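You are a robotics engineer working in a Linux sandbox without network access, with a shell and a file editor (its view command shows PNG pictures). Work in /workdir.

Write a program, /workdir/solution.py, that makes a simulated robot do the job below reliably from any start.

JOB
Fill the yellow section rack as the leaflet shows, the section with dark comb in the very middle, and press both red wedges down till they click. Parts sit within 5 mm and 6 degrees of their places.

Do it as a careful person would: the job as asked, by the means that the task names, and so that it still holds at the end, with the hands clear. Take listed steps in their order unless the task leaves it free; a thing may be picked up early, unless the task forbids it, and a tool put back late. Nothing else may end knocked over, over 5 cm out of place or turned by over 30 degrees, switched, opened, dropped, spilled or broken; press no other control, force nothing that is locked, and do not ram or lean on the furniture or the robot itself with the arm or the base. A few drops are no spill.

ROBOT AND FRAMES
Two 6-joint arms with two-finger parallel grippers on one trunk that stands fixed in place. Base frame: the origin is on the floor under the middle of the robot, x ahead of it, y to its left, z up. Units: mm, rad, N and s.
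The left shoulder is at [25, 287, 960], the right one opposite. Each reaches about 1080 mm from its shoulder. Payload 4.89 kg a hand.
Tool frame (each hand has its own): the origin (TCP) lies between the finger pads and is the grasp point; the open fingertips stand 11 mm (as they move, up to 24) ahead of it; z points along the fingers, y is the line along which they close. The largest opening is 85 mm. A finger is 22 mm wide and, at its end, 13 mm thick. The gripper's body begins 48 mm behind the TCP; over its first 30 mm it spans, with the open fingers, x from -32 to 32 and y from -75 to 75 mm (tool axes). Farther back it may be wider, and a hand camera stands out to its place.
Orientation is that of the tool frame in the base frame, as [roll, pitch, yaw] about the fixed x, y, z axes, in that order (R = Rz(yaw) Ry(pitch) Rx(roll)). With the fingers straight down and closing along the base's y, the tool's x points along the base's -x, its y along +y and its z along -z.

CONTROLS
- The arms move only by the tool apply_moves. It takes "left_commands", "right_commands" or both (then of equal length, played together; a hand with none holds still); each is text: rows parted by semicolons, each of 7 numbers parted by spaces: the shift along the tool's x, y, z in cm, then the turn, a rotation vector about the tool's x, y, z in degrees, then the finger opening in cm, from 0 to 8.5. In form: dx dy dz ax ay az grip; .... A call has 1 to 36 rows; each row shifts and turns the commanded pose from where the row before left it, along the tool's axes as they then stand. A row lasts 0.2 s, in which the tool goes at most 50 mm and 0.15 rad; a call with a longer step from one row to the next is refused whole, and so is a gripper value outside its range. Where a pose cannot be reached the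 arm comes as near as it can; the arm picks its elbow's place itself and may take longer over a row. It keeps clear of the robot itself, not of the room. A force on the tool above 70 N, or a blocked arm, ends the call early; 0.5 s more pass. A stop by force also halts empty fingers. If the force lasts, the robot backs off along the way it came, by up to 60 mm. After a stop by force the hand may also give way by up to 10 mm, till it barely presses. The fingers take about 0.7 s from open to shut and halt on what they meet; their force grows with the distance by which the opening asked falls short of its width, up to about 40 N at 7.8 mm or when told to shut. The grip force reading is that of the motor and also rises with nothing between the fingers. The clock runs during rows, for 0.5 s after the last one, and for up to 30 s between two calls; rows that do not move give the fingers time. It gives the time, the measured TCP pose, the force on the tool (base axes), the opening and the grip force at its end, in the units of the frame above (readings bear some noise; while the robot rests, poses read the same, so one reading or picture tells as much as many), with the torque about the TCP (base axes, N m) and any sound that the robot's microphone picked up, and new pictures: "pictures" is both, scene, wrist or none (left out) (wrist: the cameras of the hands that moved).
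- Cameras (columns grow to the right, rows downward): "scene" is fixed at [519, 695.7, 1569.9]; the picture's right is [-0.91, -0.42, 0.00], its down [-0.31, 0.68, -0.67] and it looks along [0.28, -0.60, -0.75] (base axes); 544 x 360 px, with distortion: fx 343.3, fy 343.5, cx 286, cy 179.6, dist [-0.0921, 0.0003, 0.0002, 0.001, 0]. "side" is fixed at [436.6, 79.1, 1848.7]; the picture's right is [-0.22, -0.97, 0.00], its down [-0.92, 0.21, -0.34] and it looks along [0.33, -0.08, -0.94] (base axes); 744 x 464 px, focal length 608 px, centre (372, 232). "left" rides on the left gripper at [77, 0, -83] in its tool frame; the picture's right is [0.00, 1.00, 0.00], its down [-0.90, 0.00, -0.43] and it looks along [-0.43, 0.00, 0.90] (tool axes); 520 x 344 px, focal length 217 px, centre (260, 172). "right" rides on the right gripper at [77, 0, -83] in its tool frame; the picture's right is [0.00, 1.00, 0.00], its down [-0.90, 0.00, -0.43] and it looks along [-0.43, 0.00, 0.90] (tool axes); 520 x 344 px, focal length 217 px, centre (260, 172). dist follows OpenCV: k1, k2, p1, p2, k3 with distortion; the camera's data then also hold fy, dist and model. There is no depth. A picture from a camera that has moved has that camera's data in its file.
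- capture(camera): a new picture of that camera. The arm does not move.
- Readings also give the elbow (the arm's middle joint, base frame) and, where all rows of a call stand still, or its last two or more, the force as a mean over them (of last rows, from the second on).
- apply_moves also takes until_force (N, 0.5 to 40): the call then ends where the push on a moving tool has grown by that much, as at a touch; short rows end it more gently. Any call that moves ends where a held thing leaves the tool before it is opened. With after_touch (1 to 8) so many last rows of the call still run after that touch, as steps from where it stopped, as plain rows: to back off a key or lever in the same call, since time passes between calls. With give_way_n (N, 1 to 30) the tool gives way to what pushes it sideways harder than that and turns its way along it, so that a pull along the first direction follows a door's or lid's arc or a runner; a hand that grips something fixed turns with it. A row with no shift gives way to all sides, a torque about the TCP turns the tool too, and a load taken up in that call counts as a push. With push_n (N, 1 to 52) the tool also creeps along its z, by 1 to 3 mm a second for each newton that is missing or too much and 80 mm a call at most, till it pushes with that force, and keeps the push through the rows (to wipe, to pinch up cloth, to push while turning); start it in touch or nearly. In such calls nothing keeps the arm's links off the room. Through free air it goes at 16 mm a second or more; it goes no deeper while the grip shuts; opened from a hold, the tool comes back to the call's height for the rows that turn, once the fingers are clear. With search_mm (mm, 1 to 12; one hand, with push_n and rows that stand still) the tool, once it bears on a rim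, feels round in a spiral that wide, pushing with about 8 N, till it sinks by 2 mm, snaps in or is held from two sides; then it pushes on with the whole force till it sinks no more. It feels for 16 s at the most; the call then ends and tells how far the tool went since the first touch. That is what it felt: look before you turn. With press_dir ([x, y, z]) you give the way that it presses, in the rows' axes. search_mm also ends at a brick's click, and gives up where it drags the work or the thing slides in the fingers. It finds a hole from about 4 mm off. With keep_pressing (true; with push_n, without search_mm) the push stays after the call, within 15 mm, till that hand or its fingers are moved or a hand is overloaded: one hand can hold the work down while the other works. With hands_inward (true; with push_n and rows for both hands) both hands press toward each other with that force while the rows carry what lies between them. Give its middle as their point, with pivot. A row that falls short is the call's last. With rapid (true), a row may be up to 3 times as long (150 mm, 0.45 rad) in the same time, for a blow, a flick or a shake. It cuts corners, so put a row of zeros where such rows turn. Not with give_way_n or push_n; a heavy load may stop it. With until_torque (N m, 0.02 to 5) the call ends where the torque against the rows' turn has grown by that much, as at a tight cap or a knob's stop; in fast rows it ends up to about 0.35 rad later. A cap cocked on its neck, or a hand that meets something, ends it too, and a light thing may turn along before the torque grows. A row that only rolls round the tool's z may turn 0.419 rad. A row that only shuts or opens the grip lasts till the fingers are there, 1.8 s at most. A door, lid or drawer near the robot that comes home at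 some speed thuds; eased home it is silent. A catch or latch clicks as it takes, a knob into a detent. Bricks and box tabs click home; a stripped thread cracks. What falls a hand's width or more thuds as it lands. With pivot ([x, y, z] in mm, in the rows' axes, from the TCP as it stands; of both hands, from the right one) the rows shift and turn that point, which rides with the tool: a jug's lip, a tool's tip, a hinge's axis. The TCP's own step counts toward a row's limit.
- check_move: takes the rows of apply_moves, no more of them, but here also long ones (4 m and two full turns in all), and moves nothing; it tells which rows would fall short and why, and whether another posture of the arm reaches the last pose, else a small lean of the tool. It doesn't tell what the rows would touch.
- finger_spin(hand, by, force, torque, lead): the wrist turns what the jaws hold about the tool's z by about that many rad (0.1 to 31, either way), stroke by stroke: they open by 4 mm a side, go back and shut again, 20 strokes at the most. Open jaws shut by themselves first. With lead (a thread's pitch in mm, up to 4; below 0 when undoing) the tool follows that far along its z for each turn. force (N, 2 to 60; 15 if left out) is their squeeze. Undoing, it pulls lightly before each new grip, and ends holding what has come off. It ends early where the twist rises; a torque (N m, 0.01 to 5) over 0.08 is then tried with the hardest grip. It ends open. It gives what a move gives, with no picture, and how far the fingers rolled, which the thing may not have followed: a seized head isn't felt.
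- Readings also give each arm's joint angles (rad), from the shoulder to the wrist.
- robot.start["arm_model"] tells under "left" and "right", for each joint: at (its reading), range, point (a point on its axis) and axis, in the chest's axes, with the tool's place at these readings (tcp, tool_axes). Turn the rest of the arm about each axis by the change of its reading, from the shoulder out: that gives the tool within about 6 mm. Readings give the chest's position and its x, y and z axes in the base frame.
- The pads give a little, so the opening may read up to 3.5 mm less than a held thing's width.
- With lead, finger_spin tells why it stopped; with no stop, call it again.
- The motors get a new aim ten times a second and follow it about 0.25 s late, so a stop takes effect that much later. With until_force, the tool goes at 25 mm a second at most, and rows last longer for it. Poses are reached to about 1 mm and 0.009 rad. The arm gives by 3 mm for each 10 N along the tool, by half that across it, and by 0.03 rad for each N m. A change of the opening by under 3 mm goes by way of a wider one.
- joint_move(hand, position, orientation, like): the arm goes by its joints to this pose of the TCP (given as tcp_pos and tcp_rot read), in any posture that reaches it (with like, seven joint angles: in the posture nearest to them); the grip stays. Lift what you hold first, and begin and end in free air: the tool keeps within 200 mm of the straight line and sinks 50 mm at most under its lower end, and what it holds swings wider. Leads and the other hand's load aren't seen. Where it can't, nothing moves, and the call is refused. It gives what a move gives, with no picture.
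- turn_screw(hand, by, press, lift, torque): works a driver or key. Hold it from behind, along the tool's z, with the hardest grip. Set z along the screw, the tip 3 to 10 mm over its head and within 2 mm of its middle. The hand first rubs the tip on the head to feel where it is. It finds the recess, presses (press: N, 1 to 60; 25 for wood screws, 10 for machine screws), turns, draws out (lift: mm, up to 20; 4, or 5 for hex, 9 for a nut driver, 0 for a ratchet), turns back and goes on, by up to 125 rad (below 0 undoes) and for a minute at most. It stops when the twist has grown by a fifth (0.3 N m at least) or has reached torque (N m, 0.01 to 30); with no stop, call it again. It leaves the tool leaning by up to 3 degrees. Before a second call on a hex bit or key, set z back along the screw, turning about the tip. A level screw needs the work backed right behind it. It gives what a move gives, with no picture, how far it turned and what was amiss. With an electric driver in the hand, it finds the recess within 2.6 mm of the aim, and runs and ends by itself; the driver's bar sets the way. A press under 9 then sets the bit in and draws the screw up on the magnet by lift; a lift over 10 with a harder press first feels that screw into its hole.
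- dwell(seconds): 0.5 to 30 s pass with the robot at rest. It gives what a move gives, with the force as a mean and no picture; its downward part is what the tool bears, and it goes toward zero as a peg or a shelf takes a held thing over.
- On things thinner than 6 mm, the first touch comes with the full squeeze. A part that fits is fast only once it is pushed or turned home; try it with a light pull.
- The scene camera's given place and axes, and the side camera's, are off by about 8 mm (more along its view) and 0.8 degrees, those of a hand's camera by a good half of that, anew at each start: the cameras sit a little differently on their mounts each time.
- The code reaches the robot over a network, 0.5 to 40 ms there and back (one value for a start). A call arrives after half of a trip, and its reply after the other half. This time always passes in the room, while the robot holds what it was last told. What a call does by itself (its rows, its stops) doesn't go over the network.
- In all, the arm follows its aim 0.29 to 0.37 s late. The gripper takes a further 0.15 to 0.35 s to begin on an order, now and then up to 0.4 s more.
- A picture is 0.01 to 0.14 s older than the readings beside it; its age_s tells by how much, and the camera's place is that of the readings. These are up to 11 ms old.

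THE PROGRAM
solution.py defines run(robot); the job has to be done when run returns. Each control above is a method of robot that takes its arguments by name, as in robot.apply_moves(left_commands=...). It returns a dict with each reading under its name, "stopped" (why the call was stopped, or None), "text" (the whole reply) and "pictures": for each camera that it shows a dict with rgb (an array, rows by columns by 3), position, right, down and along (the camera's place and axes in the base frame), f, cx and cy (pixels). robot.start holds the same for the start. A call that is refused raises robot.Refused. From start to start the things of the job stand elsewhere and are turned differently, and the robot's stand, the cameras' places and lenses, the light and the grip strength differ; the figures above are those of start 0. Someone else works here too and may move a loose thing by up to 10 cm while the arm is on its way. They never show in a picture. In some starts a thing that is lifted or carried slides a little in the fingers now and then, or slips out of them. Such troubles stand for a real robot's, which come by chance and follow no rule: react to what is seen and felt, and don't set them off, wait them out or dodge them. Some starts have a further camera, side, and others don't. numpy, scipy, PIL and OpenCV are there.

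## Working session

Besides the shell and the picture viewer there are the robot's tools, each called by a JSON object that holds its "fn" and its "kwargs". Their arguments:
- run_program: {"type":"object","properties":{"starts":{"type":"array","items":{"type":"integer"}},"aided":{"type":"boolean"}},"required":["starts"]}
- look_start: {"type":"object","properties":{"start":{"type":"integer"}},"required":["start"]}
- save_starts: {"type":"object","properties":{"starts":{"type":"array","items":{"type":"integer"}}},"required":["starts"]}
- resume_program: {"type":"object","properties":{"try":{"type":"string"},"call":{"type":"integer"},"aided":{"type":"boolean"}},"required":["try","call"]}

Start 0 reads:
clock: 0.0
left_tcp_pos: [538.7, 155.8, 1090.9]
left_tcp_rot: [3.141, 0.0, 3.141]
left_ft_force: [0.2, 0.9, -0.4]
left_moment: [0.0, 0.01, 0.0]
left_grip_width: 85.4
left_grasp_force: 0.1
left_joint angles: [0.257, 0.096, 0.0, 1.602, 1.7, 1.571, 0.257]
left_elbow: [97.6, 403.7, 1381.5]
right_tcp_pos: [499.4, -254.6, 1116.0]
right_tcp_rot: [-3.142, 0.0, 3.141]
right_ft_force: [-1.1, -0.8, 0.8]
right_moment: [-0.02, 0.01, 0.03]
right_grip_width: 85.5
right_grasp_force: 0.0
right_joint angles: [0.07, -0.098, 0.0, 1.733, 1.635, 1.571, 0.072]
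right_elbow: [17.9, -416.5, 1381.8]
chest position: [-0.1, 0.1, 959.9]
chest axes: [[1.0, 0.0, 0.0], [0.0, 1.0, 0.0], [0.0, 0.0, 1.0]]
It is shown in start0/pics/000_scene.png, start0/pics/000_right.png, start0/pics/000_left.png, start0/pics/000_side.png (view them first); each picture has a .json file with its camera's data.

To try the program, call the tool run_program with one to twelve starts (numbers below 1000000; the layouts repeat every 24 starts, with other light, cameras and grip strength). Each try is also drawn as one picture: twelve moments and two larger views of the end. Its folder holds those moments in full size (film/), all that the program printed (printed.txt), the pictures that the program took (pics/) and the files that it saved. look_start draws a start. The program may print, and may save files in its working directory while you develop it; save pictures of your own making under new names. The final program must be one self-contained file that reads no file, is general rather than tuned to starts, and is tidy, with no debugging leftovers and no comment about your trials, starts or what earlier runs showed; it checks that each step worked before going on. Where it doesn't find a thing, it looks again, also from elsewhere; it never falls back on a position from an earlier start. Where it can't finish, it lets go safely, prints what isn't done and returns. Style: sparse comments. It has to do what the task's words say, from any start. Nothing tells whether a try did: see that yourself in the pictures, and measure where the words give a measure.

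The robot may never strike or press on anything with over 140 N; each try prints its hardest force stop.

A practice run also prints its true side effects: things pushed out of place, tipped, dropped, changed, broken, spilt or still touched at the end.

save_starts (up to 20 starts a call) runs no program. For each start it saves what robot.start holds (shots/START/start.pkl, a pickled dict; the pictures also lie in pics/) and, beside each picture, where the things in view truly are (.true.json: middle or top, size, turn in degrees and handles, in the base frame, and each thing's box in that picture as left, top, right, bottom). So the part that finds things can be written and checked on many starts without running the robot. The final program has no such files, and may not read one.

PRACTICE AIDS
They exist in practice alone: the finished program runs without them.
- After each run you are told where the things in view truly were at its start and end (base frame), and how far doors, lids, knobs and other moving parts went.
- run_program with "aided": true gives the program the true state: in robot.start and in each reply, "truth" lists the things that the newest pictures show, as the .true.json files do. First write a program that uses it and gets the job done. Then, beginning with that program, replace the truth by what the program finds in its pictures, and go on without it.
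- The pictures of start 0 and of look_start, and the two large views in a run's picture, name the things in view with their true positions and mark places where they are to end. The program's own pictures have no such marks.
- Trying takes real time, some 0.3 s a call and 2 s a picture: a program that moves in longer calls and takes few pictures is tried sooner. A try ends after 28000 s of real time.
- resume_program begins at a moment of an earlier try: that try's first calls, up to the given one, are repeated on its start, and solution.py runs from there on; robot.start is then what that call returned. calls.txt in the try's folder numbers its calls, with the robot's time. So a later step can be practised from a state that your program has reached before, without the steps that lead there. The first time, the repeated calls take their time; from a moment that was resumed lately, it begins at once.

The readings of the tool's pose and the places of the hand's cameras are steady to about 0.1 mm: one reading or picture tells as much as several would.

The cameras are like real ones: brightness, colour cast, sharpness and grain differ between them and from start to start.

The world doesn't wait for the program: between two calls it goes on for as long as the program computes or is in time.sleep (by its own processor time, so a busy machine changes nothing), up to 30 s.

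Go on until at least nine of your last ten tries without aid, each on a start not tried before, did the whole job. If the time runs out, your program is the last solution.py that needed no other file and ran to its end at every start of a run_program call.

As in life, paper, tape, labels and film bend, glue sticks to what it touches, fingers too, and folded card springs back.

```bash
cd /workdir; ls -laR . | head -50; for f in start0/pics/*.json; do echo $f; cat $f; echo; done; nproc; free -g; python3 -c "import cv2, scipy, numpy; print(cv2.__version__, scipy.__version__, numpy.__version__)"
```

```text
.:
total 16
drwxr-xr-x  4 agent agent 4096 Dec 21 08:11 .
drwxr-xr-x 22 root  root  4096 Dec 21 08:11 ..
drwxr-xr-x  2 agent agent 4096 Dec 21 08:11 pics
drwxr-xr-x  3 agent agent 4096 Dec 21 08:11 start0

./pics:
total 8
drwxr-xr-x 2 agent agent 4096 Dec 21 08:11 .
drwxr-xr-x 4 agent agent 4096 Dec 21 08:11 ..

./start0:
total 12
drwxr-xr-x 3 agent agent 4096 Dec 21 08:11 .
drwxr-xr-x 4 agent agent 4096 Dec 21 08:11 ..
drwxr-xr-x 2 agent agent 4096 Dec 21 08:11 pics

./start0/pics:
total 1208
drwxr-xr-x 2 agent agent   4096 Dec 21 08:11 .
drwxr-xr-x 3 agent agent   4096 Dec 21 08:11 ..
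-rw-r--r-- 1 agent agent    193 Jan  1  1970 000_left.json
-rw-r--r-- 1 agent agent 231268 Jan  1  1970 000_left.png
-rw-r--r-- 1 agent agent    195 Jan  1  1970 000_right.json
-rw-r--r-- 1 agent agent 225654 Jan  1  1970 000_right.png
-rw-r--r-- 1 agent agent    274 Jan  1  1970 000_scene.json
-rw-r--r-- 1 agent agent 273013 Jan  1  1970 000_scene.png
-rw-r--r-- 1 agent agent    195 Jan  1  1970 000_side.json
-rw-r--r-- 1 agent agent 471479 Jan  1  1970 000_side.png
start0/pics/000_left.json
{"position": [461.9, 155.8, 1174.2], "right": [-0.0014, 1.0, -0.001], "down": [0.9025, 0.0017, 0.4307], "along": [0.4307, -0.0003, -0.9025], "f": 216.6, "cx": 260.0, "cy": 172.0, "age_s": 0.04}
start0/pics/000_right.json
{"position": [421.5, -254.9, 1199.1], "right": [-0.0005, 1.0, -0.0001], "down": [0.9023, 0.0005, 0.4311], "along": [0.4311, 0.0001, -0.9023], "f": 216.6, "cx": 260.0, "cy": 172.0, "age_s": 0.046}
start0/pics/000_scene.json
{"position": [519.0, 695.7, 1569.9], "right": [-0.9076, -0.4198, 0.0], "down": [-0.3134, 0.6777, -0.6652], "along": [0.2792, -0.6038, -0.7466], "f": 343.3, "cx": 286.0, "cy": 179.6, "fy": 343.5, "dist": [-0.0921, 0.0003, 0.0002, 0.001, 0], "model": "radial", "age_s": 0.115}
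start0/pics/000_side.json
{"position": [436.6, 79.1, 1848.7], "right": [-0.2243, -0.9745, 0.0], "down": [-0.9165, 0.211, -0.3399], "along": [0.3312, -0.0762, -0.9405], "f": 607.7, "cx": 372.0, "cy": 232.0, "age_s": 0.093}
2
               total        used        free      shared  buff/cache   available
Mem:               3           0           3           0           0           3
Swap:              0           0           0
4.12.0 1.16.1 2.3.5
```

View /workdir/start0/pics/000_scene.png

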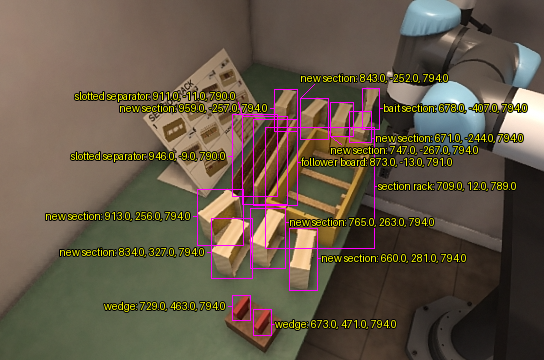

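View /workdir/start0/pics/000_side.png

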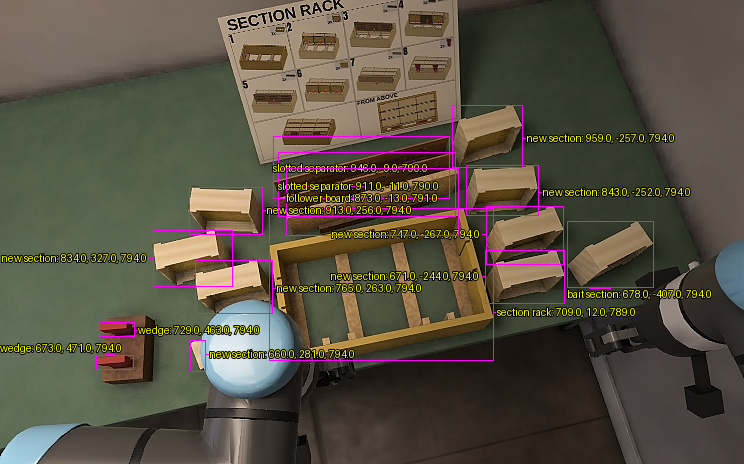

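View /workdir/start0/pics/000_left.png

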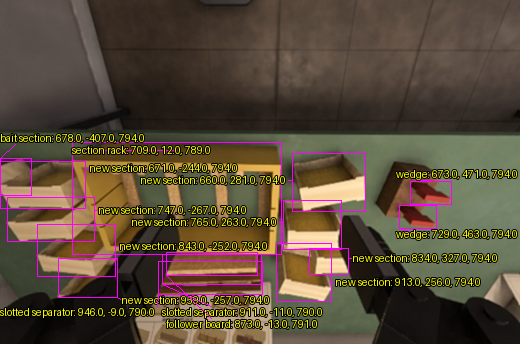

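View /workdir/start0/pics/000_right.png

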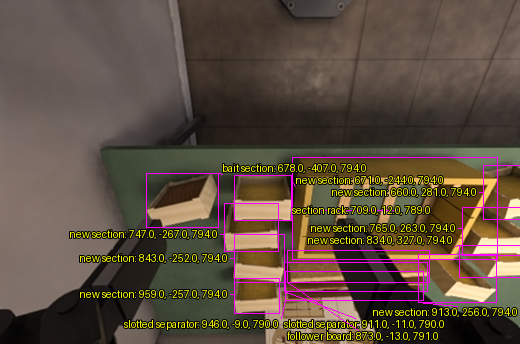

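{"fn": "save_starts", "kwargs": {"starts": [0,1,2,3,4,5,6,7,8,9,10,11,12,13,14,15,16,17,18,19]}}

```text
shots/0: start.pkl, pics/000_scene.true.json, pics/000_right.true.json, pics/000_left.true.json, pics/000_side.true.json
shots/1: start.pkl, pics/000_scene.true.json, pics/000_right.true.json, pics/000_left.true.json, pics/000_side.true.json
shots/2: start.pkl, pics/000_scene.true.json, pics/000_right.true.json, pics/000_left.true.json, pics/000_side.true.json
shots/3: start.pkl, pics/000_scene.true.json, pics/000_right.true.json, pics/000_left.true.json, pics/000_side.true.json
shots/4: start.pkl, pics/000_scene.true.json, pics/000_right.true.json, pics/000_left.true.json, pics/000_side.true.json
shots/5: start.pkl, pics/000_scene.true.json, pics/000_right.true.json, pics/000_left.true.json, pics/000_side.true.json
shots/6: start.pkl, pics/000_scene.true.json, pics/000_right.true.json, pics/000_left.true.json, pics/000_side.true.json
shots/7: start.pkl, pics/000_scene.true.json, pics/000_right.true.json, pics/000_left.true.json, pics/000_side.true.json
shots/8: start.pkl, pics/000_scene.true.json, pics/000_right.true.json, pics/000_left.true.json, pics/000_side.true.json
shots/9: start.pkl, pics/000_scene.true.json, pics/000_right.true.json, pics/000_left.true.json, pics/000_side.true.json
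shots/10: start.pkl, pics/000_scene.true.json, pics/000_right.true.json, pics/000_left.true.json, pics/000_side.true.json
shots/11: start.pkl, pics/000_scene.true.json, pics/000_right.true.json, pics/000_left.true.json, pics/000_side.true.json
shots/12: start.pkl, pics/000_scene.true.json, pics/000_right.true.json, pics/000_left.true.json, pics/000_side.true.json
shots/13: start.pkl, pics/000_scene.true.json, pics/000_right.true.json, pics/000_left.true.json, pics/000_side.true.json
shots/14: start.pkl, pics/000_scene.true.json, pics/000_right.true.json, pics/000_left.true.json, pics/000_side.true.json
shots/15: start.pkl, pics/000_scene.true.json, pics/000_right.true.json, pics/000_left.true.json, pics/000_side.true.json
shots/16: start.pkl, pics/000_scene.true.json, pics/000_right.true.json, pics/000_left.true.json, pics/000_side.true.json
shots/17: start.pkl, pics/000_scene.true.json, pics/000_right.true.json, pics/000_left.true.json, pics/000_side.true.json
shots/18: start.pkl, pics/000_scene.true.json, pics/000_right.true.json, pics/000_left.true.json, pics/000_side.true.json
shots/19: start.pkl, pics/000_scene.true.json, pics/000_right.true.json, pics/000_left.true.json, pics/000_side.true.json
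```

{"fn": "save_starts", "kwargs": {"starts": [20,21,22,23,24,25,26,27,28,29,30,31,32,33,34,35,36,37,38,39]}}

```text
shots/20: start.pkl, pics/000_scene.true.json, pics/000_right.true.json, pics/000_left.true.json, pics/000_side.true.json
shots/21: start.pkl, pics/000_scene.true.json, pics/000_right.true.json, pics/000_left.true.json, pics/000_side.true.json
shots/22: start.pkl, pics/000_scene.true.json, pics/000_right.true.json, pics/000_left.true.json, pics/000_side.true.json
shots/23: start.pkl, pics/000_scene.true.json, pics/000_right.true.json, pics/000_left.true.json, pics/000_side.true.json
shots/24: start.pkl, pics/000_scene.true.json, pics/000_right.true.json, pics/000_left.true.json, pics/000_side.true.json
shots/25: start.pkl, pics/000_scene.true.json, pics/000_right.true.json, pics/000_left.true.json, pics/000_side.true.json
shots/26: start.pkl, pics/000_scene.true.json, pics/000_right.true.json, pics/000_left.true.json, pics/000_side.true.json
shots/27: start.pkl, pics/000_scene.true.json, pics/000_right.true.json, pics/000_left.true.json, pics/000_side.true.json
shots/28: start.pkl, pics/000_scene.true.json, pics/000_right.true.json, pics/000_left.true.json, pics/000_side.true.json
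shots/29: start.pkl, pics/000_scene.true.json, pics/000_right.true.json, pics/000_left.true.json, pics/000_side.true.json
shots/30: start.pkl, pics/000_scene.true.json, pics/000_right.true.json, pics/000_left.true.json, pics/000_side.true.json
shots/31: start.pkl, pics/000_scene.true.json, pics/000_right.true.json, pics/000_left.true.json, pics/000_side.true.json
shots/32: start.pkl, pics/000_scene.true.json, pics/000_right.true.json, pics/000_left.true.json, pics/000_side.true.json
shots/33: start.pkl, pics/000_scene.true.json, pics/000_right.true.json, pics/000_left.true.json, pics/000_side.true.json
shots/34: start.pkl, pics/000_scene.true.json, pics/000_right.true.json, pics/000_left.true.json, pics/000_side.true.json
shots/35: start.pkl, pics/000_scene.true.json, pics/000_right.true.json, pics/000_left.true.json, pics/000_side.true.json
shots/36: start.pkl, pics/000_scene.true.json, pics/000_right.true.json, pics/000_left.true.json, pics/000_side.true.json
shots/37: start.pkl, pics/000_scene.true.json, pics/000_right.true.json, pics/000_left.true.json, pics/000_side.true.json
shots/38: start.pkl, pics/000_scene.true.json, pics/000_right.true.json, pics/000_left.true.json, pics/000_side.true.json
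shots/39: start.pkl, pics/000_scene.true.json, pics/000_right.true.json, pics/000_left.true.json, pics/000_side.true.json
```

```bash
cd /workdir; ls -R shots/0; cat shots/0/pics/000_side.true.json; echo; python3 -c "
import pickle
d=pickle.load(open('shots/0/start.pkl','rb'))
for k,v in d.items():
    if k=='pictures':
        for c,p in v.items(): print(c,{a:(b.shape if a=='rgb' else b) for a,b in p.items()})
    else: print(k,':',v)
"
```

```text
shots/0:
pics
start.pkl

shots/0/pics:
000_left.json
000_left.png
000_left.true.json
000_right.json
000_right.png
000_right.true.json
000_scene.json
000_scene.png
000_scene.true.json
000_side.json
000_side.png
000_side.true.json
{"time_s": 0.0, "things": [{"name": "section rack", "centre": [709.0, 12.0, 789.0], "size": [351.0, 203.0, 98.0], "yaw": -91.0, "tilt": 0, "foot_top_z": [740.0, 838.0], "box": [269, 208, 493, 360]}, {"name": "new section", "centre": [660.0, 281.0, 794.0], "size": [108.0, 47.0, 108.0], "yaw": -77.0, "tilt": 0, "foot_top_z": [740.0, 848.0], "box": [190, 340, 205, 371]}, {"name": "new section", "centre": [765.0, 263.0, 794.0], "size": [108.0, 47.0, 108.0], "yaw": -89.0, "tilt": 0, "foot_top_z": [740.0, 848.0], "box": [195, 260, 272, 313]}, {"name": "new section", "centre": [834.0, 327.0, 794.0], "size": [108.0, 47.0, 108.0], "yaw": -88.0, "tilt": 0, "foot_top_z": [740.0, 848.0], "box": [153, 230, 232, 286]}, {"name": "new section", "centre": [913.0, 256.0, 794.0], "size": [108.0, 47.0, 108.0], "yaw": -105.0, "tilt": 0, "foot_top_z": [740.0, 848.0], "box": [189, 187, 262, 234]}, {"name": "bait section", "centre": [678.0, -407.0, 794.0], "size": [108.0, 47.0, 108.0], "yaw": -76.0, "tilt": 0, "foot_top_z": [740.0, 848.0], "box": [567, 221, 653, 287]}, {"name": "new section", "centre": [671.0, -244.0, 794.0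], "size": [108.0, 47.0, 108.0], "yaw": -90.0, "tilt": 0, "foot_top_z": [740.0, 848.0], "box": [485, 250, 564, 303]}, {"name": "new section", "centre": [747.0, -267.0, 794.0], "size": [108.0, 47.0, 108.0], "yaw": -86.0, "tilt": 0, "foot_top_z": [740.0, 848.0], "box": [486, 206, 563, 264]}, {"name": "new section", "centre": [843.0, -252.0, 794.0], "size": [108.0, 47.0, 108.0], "yaw": -98.0, "tilt": 0, "foot_top_z": [740.0, 848.0], "box": [466, 165, 538, 215]}, {"name": "new section", "centre": [959.0, -257.0, 794.0], "size": [108.0, 47.0, 108.0], "yaw": -85.0, "tilt": 0, "foot_top_z": [740.0, 848.0], "box": [452, 105, 522, 167]}, {"name": "slotted separator", "centre": [911.0, -11.0, 790.0], "size": [337.0, 3.0, 89.0], "yaw": -87.0, "tilt": 2, "foot_top_z": [746.0, 835.0], "box": [278, 152, 455, 216]}, {"name": "slotted separator", "centre": [946.0, -9.0, 790.0], "size": [337.0, 3.0, 89.0], "yaw": -87.0, "tilt": 2, "foot_top_z": [746.0, 835.0], "box": [273, 136, 449, 198]}, {"name": "follower board", "centre": [873.0, -13.0, 791.0], "size": [323.0, 12.0, 90.0], "yaw": -87.0, "tilt": 0, "foot_top_z": [746.0, 836.0], "box": [286, 168, 458, 235]}, {"name": "wedge", "centre": [673.0, 471.0, 794.0], "size": [46.0, 11.0, 96.0], "yaw": -98.0, "tilt": 0, "foot_top_z": [746.0, 842.0], "box": [96, 355, 133, 369]}, {"name": "wedge", "centre": [729.0, 463.0, 794.0], "size": [46.0, 11.0, 96.0], "yaw": -98.0, "tilt": 0, "foot_top_z": [746.0, 842.0], "box": [99, 322, 134, 336]}]}
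stopped : None
text : clock: 0.0
left_tcp_pos: [538.7, 155.8, 1090.9]
left_tcp_rot: [3.141, 0.0, 3.141]
left_ft_force: [0.2, 0.9, -0.4]
left_moment: [0.0, 0.01, 0.0]
left_grip_width: 85.4
left_grasp_force: 0.1
left_joint angles: [0.257, 0.096, 0.0, 1.602, 1.7, 1.571, 0.257]
left_elbow: [97.6, 403.7, 1381.5]
right_tcp_pos: [499.4, -254.6, 1116.0]
right_tcp_rot: [-3.142, 0.0, 3.141]
right_ft_force: [-1.1, -0.8, 0.8]
right_moment: [-0.02, 0.01, 0.03]
right_grip_width: 85.5
right_grasp_force: 0.0
right_joint angles: [0.07, -0.098, 0.0, 1.733, 1.635, 1.571, 0.072]
right_elbow: [17.9, -416.5, 1381.8]
chest position: [-0.1, 0.1, 959.9]
chest axes: [[1.0, 0.0, 0.0], [0.0, 1.0, 0.0], [0.0, 0.0, 1.0]]
clock : 0.0
left_tcp_pos : [538.7, 155.8, 1090.9]
left_tcp_rot : [3.141, 0.0, 3.141]
left_ft_force : [0.2, 0.9, -0.4]
left_moment : [0.0, 0.01, 0.0]
left_grip_width : 85.4
left_grasp_force : 0.1
left_joint angles : [0.257, 0.096, 0.0, 1.602, 1.7, 1.571, 0.257]
left_elbow : [97.6, 403.7, 1381.5]
right_tcp_pos : [499.4, -254.6, 1116.0]
right_tcp_rot : [-3.142, 0.0, 3.141]
right_ft_force : [-1.1, -0.8, 0.8]
right_moment : [-0.02, 0.01, 0.03]
right_grip_width : 85.5
right_grasp_force : 0.0
right_joint angles : [0.07, -0.098, 0.0, 1.733, 1.635, 1.571, 0.072]
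right_elbow : [17.9, -416.5, 1381.8]
chest position : [-0.1, 0.1, 959.9]
chest axes : [[1.0, 0.0, 0.0], [0.0, 1.0, 0.0], [0.0, 0.0, 1.0]]
scene {'position': array([ 519. ,  695.7, 1569.9]), 'right': array([-0.9076, -0.4198,  0.    ]), 'down': array([-0.3134,  0.6777, -0.6652]), 'along': array([ 0.2792, -0.6038, -0.7466]), 'f': 343.3, 'cx': 286.0, 'cy': 179.6, 'fy': 343.5, 'dist': array([-0.0921,  0.0003,  0.0002,  0.001 ,  0.    ]), 'model': 'radial', 'age_s': 0.115, 'rgb': (360, 544, 3)}
right {'position': array([ 421.5, -254.9, 1199.1]), 'right': array([-5.e-04,  1.e+00, -1.e-04]), 'down': array([9.023e-01, 5.000e-04, 4.311e-01]), 'along': array([ 4.311e-01,  1.000e-04, -9.023e-01]), 'f': 216.6, 'cx': 260.0, 'cy': 172.0, 'age_s': 0.046, 'rgb': (344, 520, 3)}
left {'position': array([ 461.9,  155.8, 1174.2]), 'right': array([-0.0014,  1.    , -0.001 ]), 'down': array([0.9025, 0.0017, 0.4307]), 'along': array([ 4.307e-01, -3.000e-04, -9.025e-01]), 'f': 216.6, 'cx': 260.0, 'cy': 172.0, 'age_s': 0.04, 'rgb': (344, 520, 3)}
side {'position': array([ 436.6,   79.1, 1848.7]), 'right': array([-0.2243, -0.9745,  0.    ]), 'down': array([-0.9165,  0.211 , -0.3399]), 'along': array([ 0.3312, -0.0762, -0.9405]), 'f': 607.7, 'cx': 372.0, 'cy': 232.0, 'age_s': 0.093, 'rgb': (464, 744, 3)}
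arm_model : {'left': {'at': [0.25674, 0.09669, 0.0, 1.60221, 1.69908, 1.57062, 0.25691], 'range': [[-2.96706, 2.96706], [-1.65806, 1.95477], [0.0, 0.0], [0.03491, 2.86234], [-1.15192, 4.76475], [-2.96706, 2.96706], [-3.05433, 3.05433]], 'point': [[60.0, 420.0, 0.0], [25.0, 286.5, 0.0], [25.0, 286.5, 0.0], [97.9, 402.8, 423.0], [474.0, 304.1, 373.0], [441.7, 181.2, 373.0], [538.4, 155.8, 273.0]], 'axis': [[0.0, 0.0, -1.0], [0.254, 0.9672, 0.0], [0.0, 0.0, 0.0], [0.254, 0.9672, 0.0], [-0.254, -0.9672, 0.0], [0.9672, -0.254, 0.0002], [-0.0002, 0.0003, 1.0]], 'slides': [False, False, False, False, False, False, False], 'tcp': [538.5, 155.8, 130.9], 'tool_axes': [[-1.0, -0.0002, -0.0002], [-0.0002, 1.0, -0.0003], [0.0002, -0.0003, -1.0]]}, 'right': {'at': [0.07051, -0.09774, 0.0, 1.73241, 1.6352, 1.56992, 0.07069], 'range': [[-2.96706, 2.96706], [-1.65806, 1.95477], [0.0, 0.0], [0.03491, 2.86234], [-1.15192, 4.76475], [-2.96706, 2.96706], [-3.05433, 3.05433]], 'point': [[60.0, -420.0, 0.0], [50.3, -282.3, 0.0], [50.3, -282.3, 0.0], [18.1, -415.9, 423.0], [408.3, -388.4, 398.0], [399.4, -261.7, 398.0], [499.2, -254.6, 298.0]], 'axis': [[0.0, 0.0, 1.0], [-0.0704, 0.9975, 0.0], [0.0, 0.0, 0.0], [-0.0704, 0.9975, 0.0], [0.0704, -0.9975, 0.0], [-0.9975, -0.0704, -0.0006], [0.0005, 0.0008, -1.0]], 'slides': [False, False, False, False, False, False, False], 'tcp': [499.3, -254.5, 156.0], 'tool_axes': [[-1.0, 0.0003, -0.0005], [0.0003, 1.0, 0.0008], [0.0005, 0.0008, -1.0]]}}
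```

```bash
cd /workdir; mkdir -p v; cat > ov.py <<'E'
import cv2,numpy as np,json,glob,os
for s in range(40):
    fs=sorted(glob.glob(f'shots/{s}/pics/*.true.json'))
    th={}
    best=None
    for f in fs:
        t=json.load(open(f))['things']
        if best is None or len(t)>len(best): best=t
    print(s,[os.path.basename(f)[4:-10] for f in fs],len(best))
    if s<26:
      for t in best: print('   ',t['name'],t['centre'],t['size'],t['yaw'],t['tilt'],t['foot_top_z'])
E
python3 ov.py | head -230
python3 -c "
import cv2
a=cv2.imread('shots/0/pics/000_side.png')
cv2.imwrite('v/a.png',cv2.resize(a[0:180,200:480],None,fx=5,fy=5,interpolation=cv2.INTER_CUBIC))
cv2.imwrite('v/b.png',cv2.resize(a,None,fx=2,fy=2,interpolation=cv2.INTER_CUBIC))
"
```

```text
0 ['left', 'right', 'scene', 'side'] 15
    section rack [709.0, 12.0, 789.0] [351.0, 203.0, 98.0] -91.0 0 [740.0, 838.0]
    new section [660.0, 281.0, 794.0] [108.0, 47.0, 108.0] -77.0 0 [740.0, 848.0]
    new section [765.0, 263.0, 794.0] [108.0, 47.0, 108.0] -89.0 0 [740.0, 848.0]
    new section [834.0, 327.0, 794.0] [108.0, 47.0, 108.0] -88.0 0 [740.0, 848.0]
    new section [913.0, 256.0, 794.0] [108.0, 47.0, 108.0] -105.0 0 [740.0, 848.0]
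    bait section [678.0, -407.0, 794.0] [108.0, 47.0, 108.0] -76.0 0 [740.0, 848.0]
    new section [671.0, -244.0, 794.0] [108.0, 47.0, 108.0] -90.0 0 [740.0, 848.0]
    new section [747.0, -267.0, 794.0] [108.0, 47.0, 108.0] -86.0 0 [740.0, 848.0]
    new section [843.0, -252.0, 794.0] [108.0, 47.0, 108.0] -98.0 0 [740.0, 848.0]
    new section [959.0, -257.0, 794.0] [108.0, 47.0, 108.0] -85.0 0 [740.0, 848.0]
    slotted separator [911.0, -11.0, 790.0] [337.0, 3.0, 89.0] -87.0 2 [746.0, 835.0]
    slotted separator [946.0, -9.0, 790.0] [337.0, 3.0, 89.0] -87.0 2 [746.0, 835.0]
    follower board [873.0, -13.0, 791.0] [323.0, 12.0, 90.0] -87.0 0 [746.0, 836.0]
    wedge [673.0, 471.0, 794.0] [46.0, 11.0, 96.0] -98.0 0 [746.0, 842.0]
    wedge [729.0, 463.0, 794.0] [46.0, 11.0, 96.0] -98.0 0 [746.0, 842.0]
1 ['left', 'right', 'scene', 'side'] 16
    section rack [721.0, 40.0, 789.0] [351.0, 203.0, 98.0] -88.0 0 [740.0, 838.0]
    new section [647.0, 331.0, 794.0] [108.0, 47.0, 108.0] -72.0 0 [740.0, 848.0]
    new section [748.0, 318.0, 794.0] [108.0, 47.0, 108.0] -88.0 0 [740.0, 848.0]
    new section [829.0, 304.0, 794.0] [108.0, 47.0, 108.0] -89.0 0 [740.0, 848.0]
    new section [916.0, 324.0, 794.0] [108.0, 47.0, 108.0] -65.0 0 [740.0, 848.0]
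    bait section [799.0, -425.0, 794.0] [108.0, 47.0, 108.0] -67.0 0 [740.0, 848.0]
    new section [659.0, -296.0, 794.0] [108.0, 47.0, 108.0] -107.0 0 [740.0, 848.0]
    new section [747.0, -248.0, 794.0] [108.0, 47.0, 108.0] -97.0 0 [740.0, 848.0]
    new section [834.0, -226.0, 794.0] [108.0, 47.0, 108.0] -99.0 0 [740.0, 848.0]
    new section [908.0, -290.0, 794.0] [108.0, 47.0, 108.0] -94.0 0 [740.0, 848.0]
    slotted separator [937.0, 43.0, 790.0] [337.0, 3.0, 89.0] -85.0 2 [746.0, 835.0]
    slotted separator [972.0, 46.0, 790.0] [337.0, 3.0, 89.0] -85.0 2 [746.0, 835.0]
    follower board [900.0, 40.0, 791.0] [323.0, 12.0, 90.0] -85.0 0 [746.0, 836.0]
    wedge [797.0, 471.0, 794.0] [46.0, 11.0, 96.0] -115.0 0 [746.0, 842.0]
    wedge [848.0, 448.0, 794.0] [46.0, 11.0, 96.0] -115.0 0 [746.0, 842.0]
    wedge block [822.0, 460.0, 765.0] [70.0, 110.0, 50.0] -115.0 0 [740.0, 790.0]
2 ['left', 'right', 'scene', 'side'] 16
    section rack [708.0, 18.0, 789.0] [351.0, 203.0, 98.0] -91.0 0 [740.0, 838.0]
    new section [665.0, 290.0, 794.0] [108.0, 47.0, 108.0] -90.0 0 [740.0, 848.0]
    new section [747.0, 285.0, 794.0] [108.0, 47.0, 108.0] -93.0 0 [740.0, 848.0]
    new section [842.0, 329.0, 794.0] [108.0, 47.0, 108.0] -89.0 0 [740.0, 848.0]
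    new section [954.0, 273.0, 794.0] [108.0, 47.0, 108.0] -90.0 0 [740.0, 848.0]
    bait section [782.0, -415.0, 794.0] [108.0, 47.0, 108.0] -77.0 0 [740.0, 848.0]
    new section [657.0, -241.0, 794.0] [108.0, 47.0, 108.0] -94.0 0 [740.0, 848.0]
    new section [735.0, -230.0, 794.0] [108.0, 47.0, 108.0] -85.0 0 [740.0, 848.0]
    new section [832.0, -255.0, 794.0] [108.0, 47.0, 108.0] -78.0 0 [740.0, 848.0]
    new section [963.0, -273.0, 794.0] [108.0, 47.0, 108.0] -88.0 0 [740.0, 848.0]
    slotted separator [913.0, 30.0, 790.0] [337.0, 3.0, 89.0] -94.0 2 [746.0, 835.0]
    slotted separator [948.0, 28.0, 790.0] [337.0, 3.0, 89.0] -94.0 2 [746.0, 835.0]
    follower board [875.0, 32.0, 791.0] [323.0, 12.0, 90.0] -94.0 0 [746.0, 836.0]
    wedge [638.0, 434.0, 794.0] [46.0, 11.0, 96.0] -95.0 0 [746.0, 842.0]
    wedge [694.0, 429.0, 794.0] [46.0, 11.0, 96.0] -95.0 0 [746.0, 842.0]
    wedge block [666.0, 431.0, 765.0] [70.0, 110.0, 50.0] -95.0 0 [740.0, 790.0]
3 ['left', 'right', 'scene', 'side'] 16
    section rack [721.0, 8.0, 789.0] [351.0, 203.0, 98.0] -89.0 0 [740.0, 838.0]
    new section [659.0, 282.0, 794.0] [108.0, 47.0, 108.0] -96.0 0 [740.0, 848.0]
    new section [750.0, 278.0, 794.0] [108.0, 47.0, 108.0] -88.0 0 [740.0, 848.0]
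    new section [845.0, 329.0, 794.0] [108.0, 47.0, 108.0] -94.0 0 [740.0, 848.0]
    new section [964.0, 288.0, 794.0] [108.0, 47.0, 108.0] -125.0 0 [740.0, 848.0]
    bait section [665.0, -388.0, 794.0] [108.0, 47.0, 108.0] -70.0 0 [740.0, 848.0]
    new section [661.0, -241.0, 794.0] [108.0, 47.0, 108.0] -81.0 0 [740.0, 848.0]
    new section [764.0, -279.0, 794.0] [108.0, 47.0, 108.0] -91.0 0 [740.0, 848.0]
    new section [840.0, -273.0, 794.0] [108.0, 47.0, 108.0] -95.0 0 [740.0, 848.0]
    new section [926.0, -259.0, 794.0] [108.0, 47.0, 108.0] -71.0 0 [740.0, 848.0]
    slotted separator [924.0, 39.0, 790.0] [337.0, 3.0, 89.0] -101.0 2 [746.0, 835.0]
    slotted separator [958.0, 33.0, 790.0] [337.0, 3.0, 89.0] -101.0 2 [746.0, 835.0]
    follower board [887.0, 46.0, 791.0] [323.0, 12.0, 90.0] -101.0 0 [746.0, 836.0]
    wedge [688.0, 466.0, 794.0] [46.0, 11.0, 96.0] -118.0 0 [746.0, 842.0]
    wedge [737.0, 440.0, 794.0] [46.0, 11.0, 96.0] -118.0 0 [746.0, 842.0]
    wedge block [712.0, 453.0, 765.0] [70.0, 110.0, 50.0] -118.0 0 [740.0, 790.0]
4 ['left', 'right', 'scene', 'side'] 16
    section rack [731.0, 14.0, 789.0] [351.0, 203.0, 98.0] -86.0 0 [740.0, 838.0]
    new section [661.0, 288.0, 794.0] [108.0, 47.0, 108.0] -90.0 0 [740.0, 848.0]
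    new section [755.0, 314.0, 794.0] [108.0, 47.0, 108.0] -98.0 0 [740.0, 848.0]
    new section [837.0, 276.0, 794.0] [108.0, 47.0, 108.0] -83.0 0 [740.0, 848.0]
    new section [965.0, 308.0, 794.0] [108.0, 47.0, 108.0] -72.0 0 [740.0, 848.0]
    bait section [727.0, -382.0, 794.0] [108.0, 47.0, 108.0] -53.0 0 [740.0, 848.0]
    new section [671.0, -252.0, 794.0] [108.0, 47.0, 108.0] -89.0 0 [740.0, 848.0]
    new section [745.0, -248.0, 794.0] [108.0, 47.0, 108.0] -92.0 0 [740.0, 848.0]
    new section [846.0, -294.0, 794.0] [108.0, 47.0, 108.0] -85.0 0 [740.0, 848.0]
    new section [921.0, -204.0, 794.0] [108.0, 47.0, 108.0] -85.0 0 [740.0, 848.0]
    slotted separator [927.0, 35.0, 790.0] [337.0, 3.0, 89.0] -89.0 2 [746.0, 835.0]
    slotted separator [962.0, 36.0, 790.0] [337.0, 3.0, 89.0] -89.0 2 [746.0, 835.0]
    follower board [890.0, 34.0, 791.0] [323.0, 12.0, 90.0] -89.0 0 [746.0, 836.0]
    wedge [655.0, 441.0, 794.0] [46.0, 11.0, 96.0] -94.0 0 [746.0, 842.0]
    wedge [711.0, 437.0, 794.0] [46.0, 11.0, 96.0] -94.0 0 [746.0, 842.0]
    wedge block [683.0, 439.0, 765.0] [70.0, 110.0, 50.0] -94.0 0 [740.0, 790.0]
5 ['left', 'right', 'scene', 'side'] 15
    section rack [713.0, 36.0, 789.0] [351.0, 203.0, 98.0] -88.0 0 [740.0, 838.0]
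    new section [658.0, 317.0, 794.0] [108.0, 47.0, 108.0] -85.0 0 [740.0, 848.0]
    new section [740.0, 297.0, 794.0] [108.0, 47.0, 108.0] -92.0 0 [740.0, 848.0]
    new section [838.0, 289.0, 794.0] [108.0, 47.0, 108.0] -87.0 0 [740.0, 848.0]
    new section [920.0, 278.0, 794.0] [108.0, 47.0, 108.0] -91.0 0 [740.0, 848.0]
    bait section [829.0, -419.0, 794.0] [108.0, 47.0, 108.0] -102.0 0 [740.0, 848.0]
    new section [639.0, -263.0, 794.0] [108.0, 47.0, 108.0] -94.0 0 [740.0, 848.0]
    new section [753.0, -242.0, 794.0] [108.0, 47.0, 108.0] -80.0 0 [740.0, 848.0]
    new section [838.0, -258.0, 794.0] [108.0, 47.0, 108.0] -89.0 0 [740.0, 848.0]
    new section [925.0, -259.0, 794.0] [108.0, 47.0, 108.0] -97.0 0 [740.0, 848.0]
    slotted separator [918.0, 17.0, 790.0] [337.0, 3.0, 89.0] -101.0 2 [746.0, 835.0]
    slotted separator [952.0, 11.0, 790.0] [337.0, 3.0, 89.0] -101.0 2 [746.0, 835.0]
    follower board [881.0, 25.0, 791.0] [323.0, 12.0, 90.0] -101.0 0 [746.0, 836.0]
    wedge [749.0, 413.0, 794.0] [46.0, 11.0, 96.0] -65.0 0 [746.0, 842.0]
    wedge [800.0, 437.0, 794.0] [46.0, 11.0, 96.0] -65.0 0 [746.0, 842.0]
6 ['left', 'right', 'scene', 'side'] 16
    section rack [732.0, 8.0, 789.0] [351.0, 203.0, 98.0] -94.0 0 [740.0, 838.0]
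    new section [664.0, 278.0, 794.0] [108.0, 47.0, 108.0] -86.0 0 [740.0, 848.0]
    new section [740.0, 270.0, 794.0] [108.0, 47.0, 108.0] -101.0 0 [740.0, 848.0]
    new section [833.0, 312.0, 794.0] [108.0, 47.0, 108.0] -96.0 0 [740.0, 848.0]
    new section [945.0, 261.0, 794.0] [108.0, 47.0, 108.0] -115.0 0 [740.0, 848.0]
    bait section [716.0, -421.0, 794.0] [108.0, 47.0, 108.0] -106.0 0 [740.0, 848.0]
    new section [646.0, -291.0, 794.0] [108.0, 47.0, 108.0] -90.0 0 [740.0, 848.0]
    new section [732.0, -279.0, 794.0] [108.0, 47.0, 108.0] -88.0 0 [740.0, 848.0]
    new section [839.0, -257.0, 794.0] [108.0, 47.0, 108.0] -90.0 0 [740.0, 848.0]
    new section [940.0, -262.0, 794.0] [108.0, 47.0, 108.0] -88.0 0 [740.0, 848.0]
    slotted separator [929.0, -6.0, 790.0] [337.0, 3.0, 89.0] -87.0 2 [746.0, 835.0]
    slotted separator [964.0, -4.0, 790.0] [337.0, 3.0, 89.0] -87.0 2 [746.0, 835.0]
    follower board [892.0, -8.0, 791.0] [323.0, 12.0, 90.0] -87.0 0 [746.0, 836.0]
    wedge [705.0, 438.0, 794.0] [46.0, 11.0, 96.0] -82.0 0 [746.0, 842.0]
    wedge [761.0, 446.0, 794.0] [46.0, 11.0, 96.0] -82.0 0 [746.0, 842.0]
    wedge block [733.0, 442.0, 765.0] [70.0, 110.0, 50.0] -82.0 0 [740.0, 790.0]
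7 ['left', 'right', 'scene', 'side'] 16
    section rack [725.0, 23.0, 789.0] [351.0, 203.0, 98.0] -92.0 0 [740.0, 838.0]
    new section [633.0, 299.0, 794.0] [108.0, 47.0, 108.0] -90.0 0 [740.0, 848.0]
    new section [735.0, 310.0, 794.0] [108.0, 47.0, 108.0] -129.0 0 [740.0, 848.0]
    new section [839.0, 281.0, 794.0] [108.0, 47.0, 108.0] -82.0 0 [740.0, 848.0]
    new section [935.0, 248.0, 794.0] [108.0, 47.0, 108.0] -112.0 0 [740.0, 848.0]
    bait section [855.0, -393.0, 794.0] [108.0, 47.0, 108.0] -74.0 0 [740.0, 848.0]
    new section [647.0, -241.0, 794.0] [108.0, 47.0, 108.0] -87.0 0 [740.0, 848.0]
    new section [756.0, -253.0, 794.0] [108.0, 47.0, 108.0] -92.0 0 [740.0, 848.0]
    new section [825.0, -232.0, 794.0] [108.0, 47.0, 108.0] -87.0 0 [740.0, 848.0]
    new section [910.0, -242.0, 794.0] [108.0, 47.0, 108.0] -86.0 0 [740.0, 848.0]
    slotted separator [926.0, -2.0, 790.0] [337.0, 3.0, 89.0] -84.0 2 [746.0, 835.0]
    slotted separator [961.0, 1.0, 790.0] [337.0, 3.0, 89.0] -84.0 2 [746.0, 835.0]
    follower board [889.0, -6.0, 791.0] [323.0, 12.0, 90.0] -84.0 0 [746.0, 836.0]
    wedge [752.0, 444.0, 794.0] [46.0, 11.0, 96.0] -53.0 0 [746.0, 842.0]
    wedge [797.0, 478.0, 794.0] [46.0, 11.0, 96.0] -53.0 0 [746.0, 842.0]
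    wedge block [774.0, 461.0, 765.0] [70.0, 110.0, 50.0] -53.0 0 [740.0, 790.0]
8 ['left', 'right', 'scene', 'side'] 15
    section rack [722.0, 18.0, 789.0] [351.0, 203.0, 98.0] -87.0 0 [740.0, 838.0]
    new section [650.0, 327.0, 794.0] [108.0, 47.0, 108.0] -94.0 0 [740.0, 848.0]
    new section [739.0, 322.0, 794.0] [108.0, 47.0, 108.0] -106.0 0 [740.0, 848.0]
    new section [835.0, 308.0, 794.0] [108.0, 47.0, 108.0] -101.0 0 [740.0, 848.0]
    new section [922.0, 338.0, 794.0] [108.0, 47.0, 108.0] -86.0 0 [740.0, 848.0]
    bait section [804.0, -381.0, 794.0] [108.0, 47.0, 108.0] -113.0 0 [740.0, 848.0]
    new section [675.0, -270.0, 794.0] [108.0, 47.0, 108.0] -84.0 0 [740.0, 848.0]
    new section [745.0, -250.0, 794.0] [108.0, 47.0, 108.0] -89.0 0 [740.0, 848.0]
    new section [811.0, -241.0, 794.0] [108.0, 47.0, 108.0] -88.0 0 [740.0, 848.0]
    new section [928.0, -209.0, 794.0] [108.0, 47.0, 108.0] -114.0 0 [740.0, 848.0]
    slotted separator [940.0, 41.0, 790.0] [337.0, 3.0, 89.0] -77.0 2 [746.0, 835.0]
    slotted separator [974.0, 49.0, 790.0] [337.0, 3.0, 89.0] -77.0 2 [746.0, 835.0]
    follower board [903.0, 33.0, 791.0] [323.0, 12.0, 90.0] -77.0 0 [746.0, 836.0]
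    wedge [703.0, 449.0, 794.0] [46.0, 11.0, 96.0] -88.0 0 [746.0, 842.0]
    wedge [759.0, 451.0, 794.0] [46.0, 11.0, 96.0] -88.0 0 [746.0, 842.0]
9 ['left', 'right', 'scene', 'side'] 16
    section rack [729.0, 6.0, 789.0] [351.0, 203.0, 98.0] -89.0 0 [740.0, 838.0]
    new section [642.0, 304.0, 794.0] [108.0, 47.0, 108.0] -97.0 0 [740.0, 848.0]
    new section [736.0, 271.0, 794.0] [108.0, 47.0, 108.0] -116.0 0 [740.0, 848.0]
    new section [839.0, 293.0, 794.0] [108.0, 47.0, 108.0] -96.0 0 [740.0, 848.0]
    new section [955.0, 296.0, 794.0] [108.0, 47.0, 108.0] -63.0 0 [740.0, 848.0]
    bait section [780.0, -435.0, 794.0] [108.0, 47.0, 108.0] -53.0 0 [740.0, 848.0]
    new section [659.0, -297.0, 794.0] [108.0, 47.0, 108.0] -82.0 0 [740.0, 848.0]
    new section [740.0, -256.0, 794.0] [108.0, 47.0, 108.0] -92.0 0 [740.0, 848.0]
    new section [811.0, -256.0, 794.0] [108.0, 47.0, 108.0] -88.0 0 [740.0, 848.0]
    new section [903.0, -290.0, 794.0] [108.0, 47.0, 108.0] -103.0 0 [740.0, 848.0]
    slotted separator [948.0, 16.0, 790.0] [337.0, 3.0, 89.0] -93.0 2 [746.0, 835.0]
    slotted separator [983.0, 14.0, 790.0] [337.0, 3.0, 89.0] -93.0 2 [746.0, 835.0]
    follower board [910.0, 18.0, 791.0] [323.0, 12.0, 90.0] -93.0 0 [746.0, 836.0]
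    wedge [801.0, 441.0, 794.0] [46.0, 11.0, 96.0] -118.0 0 [746.0, 842.0]
    wedge [850.0, 414.0, 794.0] [46.0, 11.0, 96.0] -118.0 0 [746.0, 842.0]
    wedge block [826.0, 427.0, 765.0] [70.0, 110.0, 50.0] -118.0 0 [740.0, 790.0]
10 ['left', 'right', 'scene', 'side'] 16
    section rack [726.0, 34.0, 789.0] [351.0, 203.0, 98.0] -91.0 0 [740.0, 838.0]
    new section [644.0, 299.0, 794.0] [108.0, 47.0, 108.0] -86.0 0 [740.0, 848.0]
    new section [737.0, 297.0, 794.0] [108.0, 47.0, 108.0] -103.0 0 [740.0, 848.0]
    new section [842.0, 334.0, 794.0] [108.0, 47.0, 108.0] -85.0 0 [740.0, 848.0]
    new section [962.0, 292.0, 794.0] [108.0, 47.0, 108.0] -108.0 0 [740.0, 848.0]
    bait section [760.0, -426.0, 794.0] [108.0, 47.0, 108.0] -122.0 0 [740.0, 848.0]
    new section [652.0, -255.0, 794.0] [108.0, 47.0, 108.0] -80.0 0 [740.0, 848.0]
    new section [754.0, -265.0, 794.0] [108.0, 47.0, 108.0] -96.0 0 [740.0, 848.0]
    new section [841.0, -266.0, 794.0] [108.0, 47.0, 108.0] -94.0 0 [740.0, 848.0]
    new section [931.0, -272.0, 794.0] [108.0, 47.0, 108.0] -84.0 0 [740.0, 848.0]
    slotted separator [918.0, 21.0, 790.0] [337.0, 3.0, 89.0] -101.0 2 [746.0, 835.0]
    slotted separator [953.0, 14.0, 790.0] [337.0, 3.0, 89.0] -101.0 2 [746.0, 835.0]
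    follower board [882.0, 28.0, 791.0] [323.0, 12.0, 90.0] -101.0 0 [746.0, 836.0]
    wedge [714.0, 475.0, 794.0] [46.0, 11.0, 96.0] -102.0 0 [746.0, 842.0]
    wedge [768.0, 462.0, 794.0] [46.0, 11.0, 96.0] -102.0 0 [746.0, 842.0]
    wedge block [741.0, 468.0, 765.0] [70.0, 110.0, 50.0] -102.0 0 [740.0, 790.0]
11 ['left', 'right', 'scene', 'side'] 16
    section rack [710.0, 3.0, 789.0] [351.0, 203.0, 98.0] -89.0 0 [740.0, 838.0]
    new section [662.0, 288.0, 794.0] [108.0, 47.0, 108.0] -89.0 0 [740.0, 848.0]
    new section [749.0, 277.0, 794.0] [108.0, 47.0, 108.0] -81.0 0 [740.0, 848.0]
    new section [846.0, 309.0, 794.0] [108.0, 47.0, 108.0] -87.0 0 [740.0, 848.0]
    new section [948.0, 317.0, 794.0] [108.0, 47.0, 108.0] -87.0 0 [740.0, 848.0]
    bait section [745.0, -415.0, 794.0] [108.0, 47.0, 108.0] -63.0 0 [740.0, 848.0]
    new section [629.0, -246.0, 794.0] [108.0, 47.0, 108.0] -88.0 0 [740.0, 848.0]
    new section [728.0, -260.0, 794.0] [108.0, 47.0, 108.0] -87.0 0 [740.0, 848.0]
    new section [815.0, -265.0, 794.0] [108.0, 47.0, 108.0] -78.0 0 [740.0, 848.0]
    new section [905.0, -311.0, 794.0] [108.0, 47.0, 108.0] -106.0 0 [740.0, 848.0]
    slotted separator [940.0, 20.0, 790.0] [337.0, 3.0, 89.0] -100.0 2 [746.0, 835.0]
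    slotted separator [975.0, 14.0, 790.0] [337.0, 3.0, 89.0] -100.0 2 [746.0, 835.0]
    follower board [903.0, 27.0, 791.0] [323.0, 12.0, 90.0] -100.0 0 [746.0, 836.0]
    wedge [702.0, 456.0, 794.0] [46.0, 11.0, 96.0] -118.0 0 [746.0, 842.0]
    wedge [751.0, 430.0, 794.0] [46.0, 11.0, 96.0] -118.0 0 [746.0, 842.0]
    wedge block [727.0, 443.0, 765.0] [70.0, 110.0, 50.0] -118.0 0 [740.0, 790.0]
12 ['left', 'right', 'scene', 'side'] 16
    section rack [711.0, 9.0, 789.0] [351.0, 203.0, 98.0] -91.0 0 [740.0, 838.0]
    new section [678.0, 279.0, 794.0] [108.0, 47.0, 108.0] -91.0 0 [740.0, 848.0]
    new section [759.0, 286.0, 794.0] [108.0, 47.0, 108.0] -82.0 0 [740.0, 848.0]
    new section [831.0, 291.0, 794.0] [108.0, 47.0, 108.0] -91.0 0 [740.0, 848.0]
    new section [904.0, 337.0, 794.0] [108.0, 47.0, 108.0] -91.0 0 [740.0, 848.0]
    bait section [833.0, -417.0, 794.0] [108.0, 47.0, 108.0] -114.0 0 [740.0, 848.0]
    new section [668.0, -242.0, 794.0] [108.0, 47.0, 108.0] -94.0 0 [740.0, 848.0]
    new section [737.0, -267.0, 794.0] [108.0, 47.0, 108.0] -91.0 0 [740.0, 848.0]
    new section [826.0, -285.0, 794.0] [108.0, 47.0, 108.0] -77.0 0 [740.0, 848.0]
    new section [948.0, -241.0, 794.0] [108.0, 47.0, 108.0] -94.0 0 [740.0, 848.0]
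    slotted separator [897.0, 6.0, 790.0] [337.0, 3.0, 89.0] -82.0 2 [746.0, 835.0]
    slotted separator [932.0, 11.0, 790.0] [337.0, 3.0, 89.0] -82.0 2 [746.0, 835.0]
    follower board [860.0, 1.0, 791.0] [323.0, 12.0, 90.0] -82.0 0 [746.0, 836.0]
    wedge [713.0, 481.0, 794.0] [46.0, 11.0, 96.0] -120.0 0 [746.0, 842.0]
    wedge [762.0, 453.0, 794.0] [46.0, 11.0, 96.0] -120.0 0 [746.0, 842.0]
    wedge block [738.0, 467.0, 765.0] [70.0, 110.0, 50.0] -120.0 0 [740.0, 790.0]
13 ['left', 'right', 'scene', 'side'] 16
    section rack [711.0, 36.0, 789.0] [351.0, 203.0, 98.0] -92.0 0 [740.0, 838.0]
    new section [661.0, 295.0, 794.0] [108.0, 47.0, 108.0] -87.0 0 [740.0, 848.0]
    new section [757.0, 290.0, 794.0] [108.0, 47.0, 108.0] -97.0 0 [740.0, 848.0]
    new section [845.0, 316.0, 794.0] [108.0, 47.0, 108.0] -96.0 0 [740.0, 848.0]
    new section [944.0, 316.0, 794.0] [108.0, 47.0, 108.0] -87.0 0 [740.0, 848.0]
    bait section [849.0, -387.0, 794.0] [108.0, 47.0, 108.0] -79.0 0 [740.0, 848.0]
    new section [658.0, -284.0, 794.0] [108.0, 47.0, 108.0] -98.0 0 [740.0, 848.0]
    new section [758.0, -257.0, 794.0] [108.0, 47.0, 108.0] -86.0 0 [740.0, 848.0]
    new section [837.0, -246.0, 794.0] [108.0, 47.0, 108.0] -88.0 0 [740.0, 848.0]
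    new section [942.0, -251.0, 794.0] [108.0, 47.0, 108.0] -66.0 0 [740.0, 848.0]
    slotted separator [895.0, 10.0, 790.0] [337.0, 3.0, 89.0] -93.0 2 [746.0, 835.0]Traceback (most recent call last):
  File "/workdir/ov.py", line 11, in <module>
    for t in best: print('   ',t['name'],t['centre'],t['size'],t['yaw'],t['tilt'],t['foot_top_z'])
                   ~~~~~^^^^^^^^^^^^^^^^^^^^^^^^^^^^^^^^^^^^^^^^^^^^^^^^^^^^^^^^^^^^^^^^^^^^^^^^^^
BrokenPipeError: [Errno 32] Broken pipe
```

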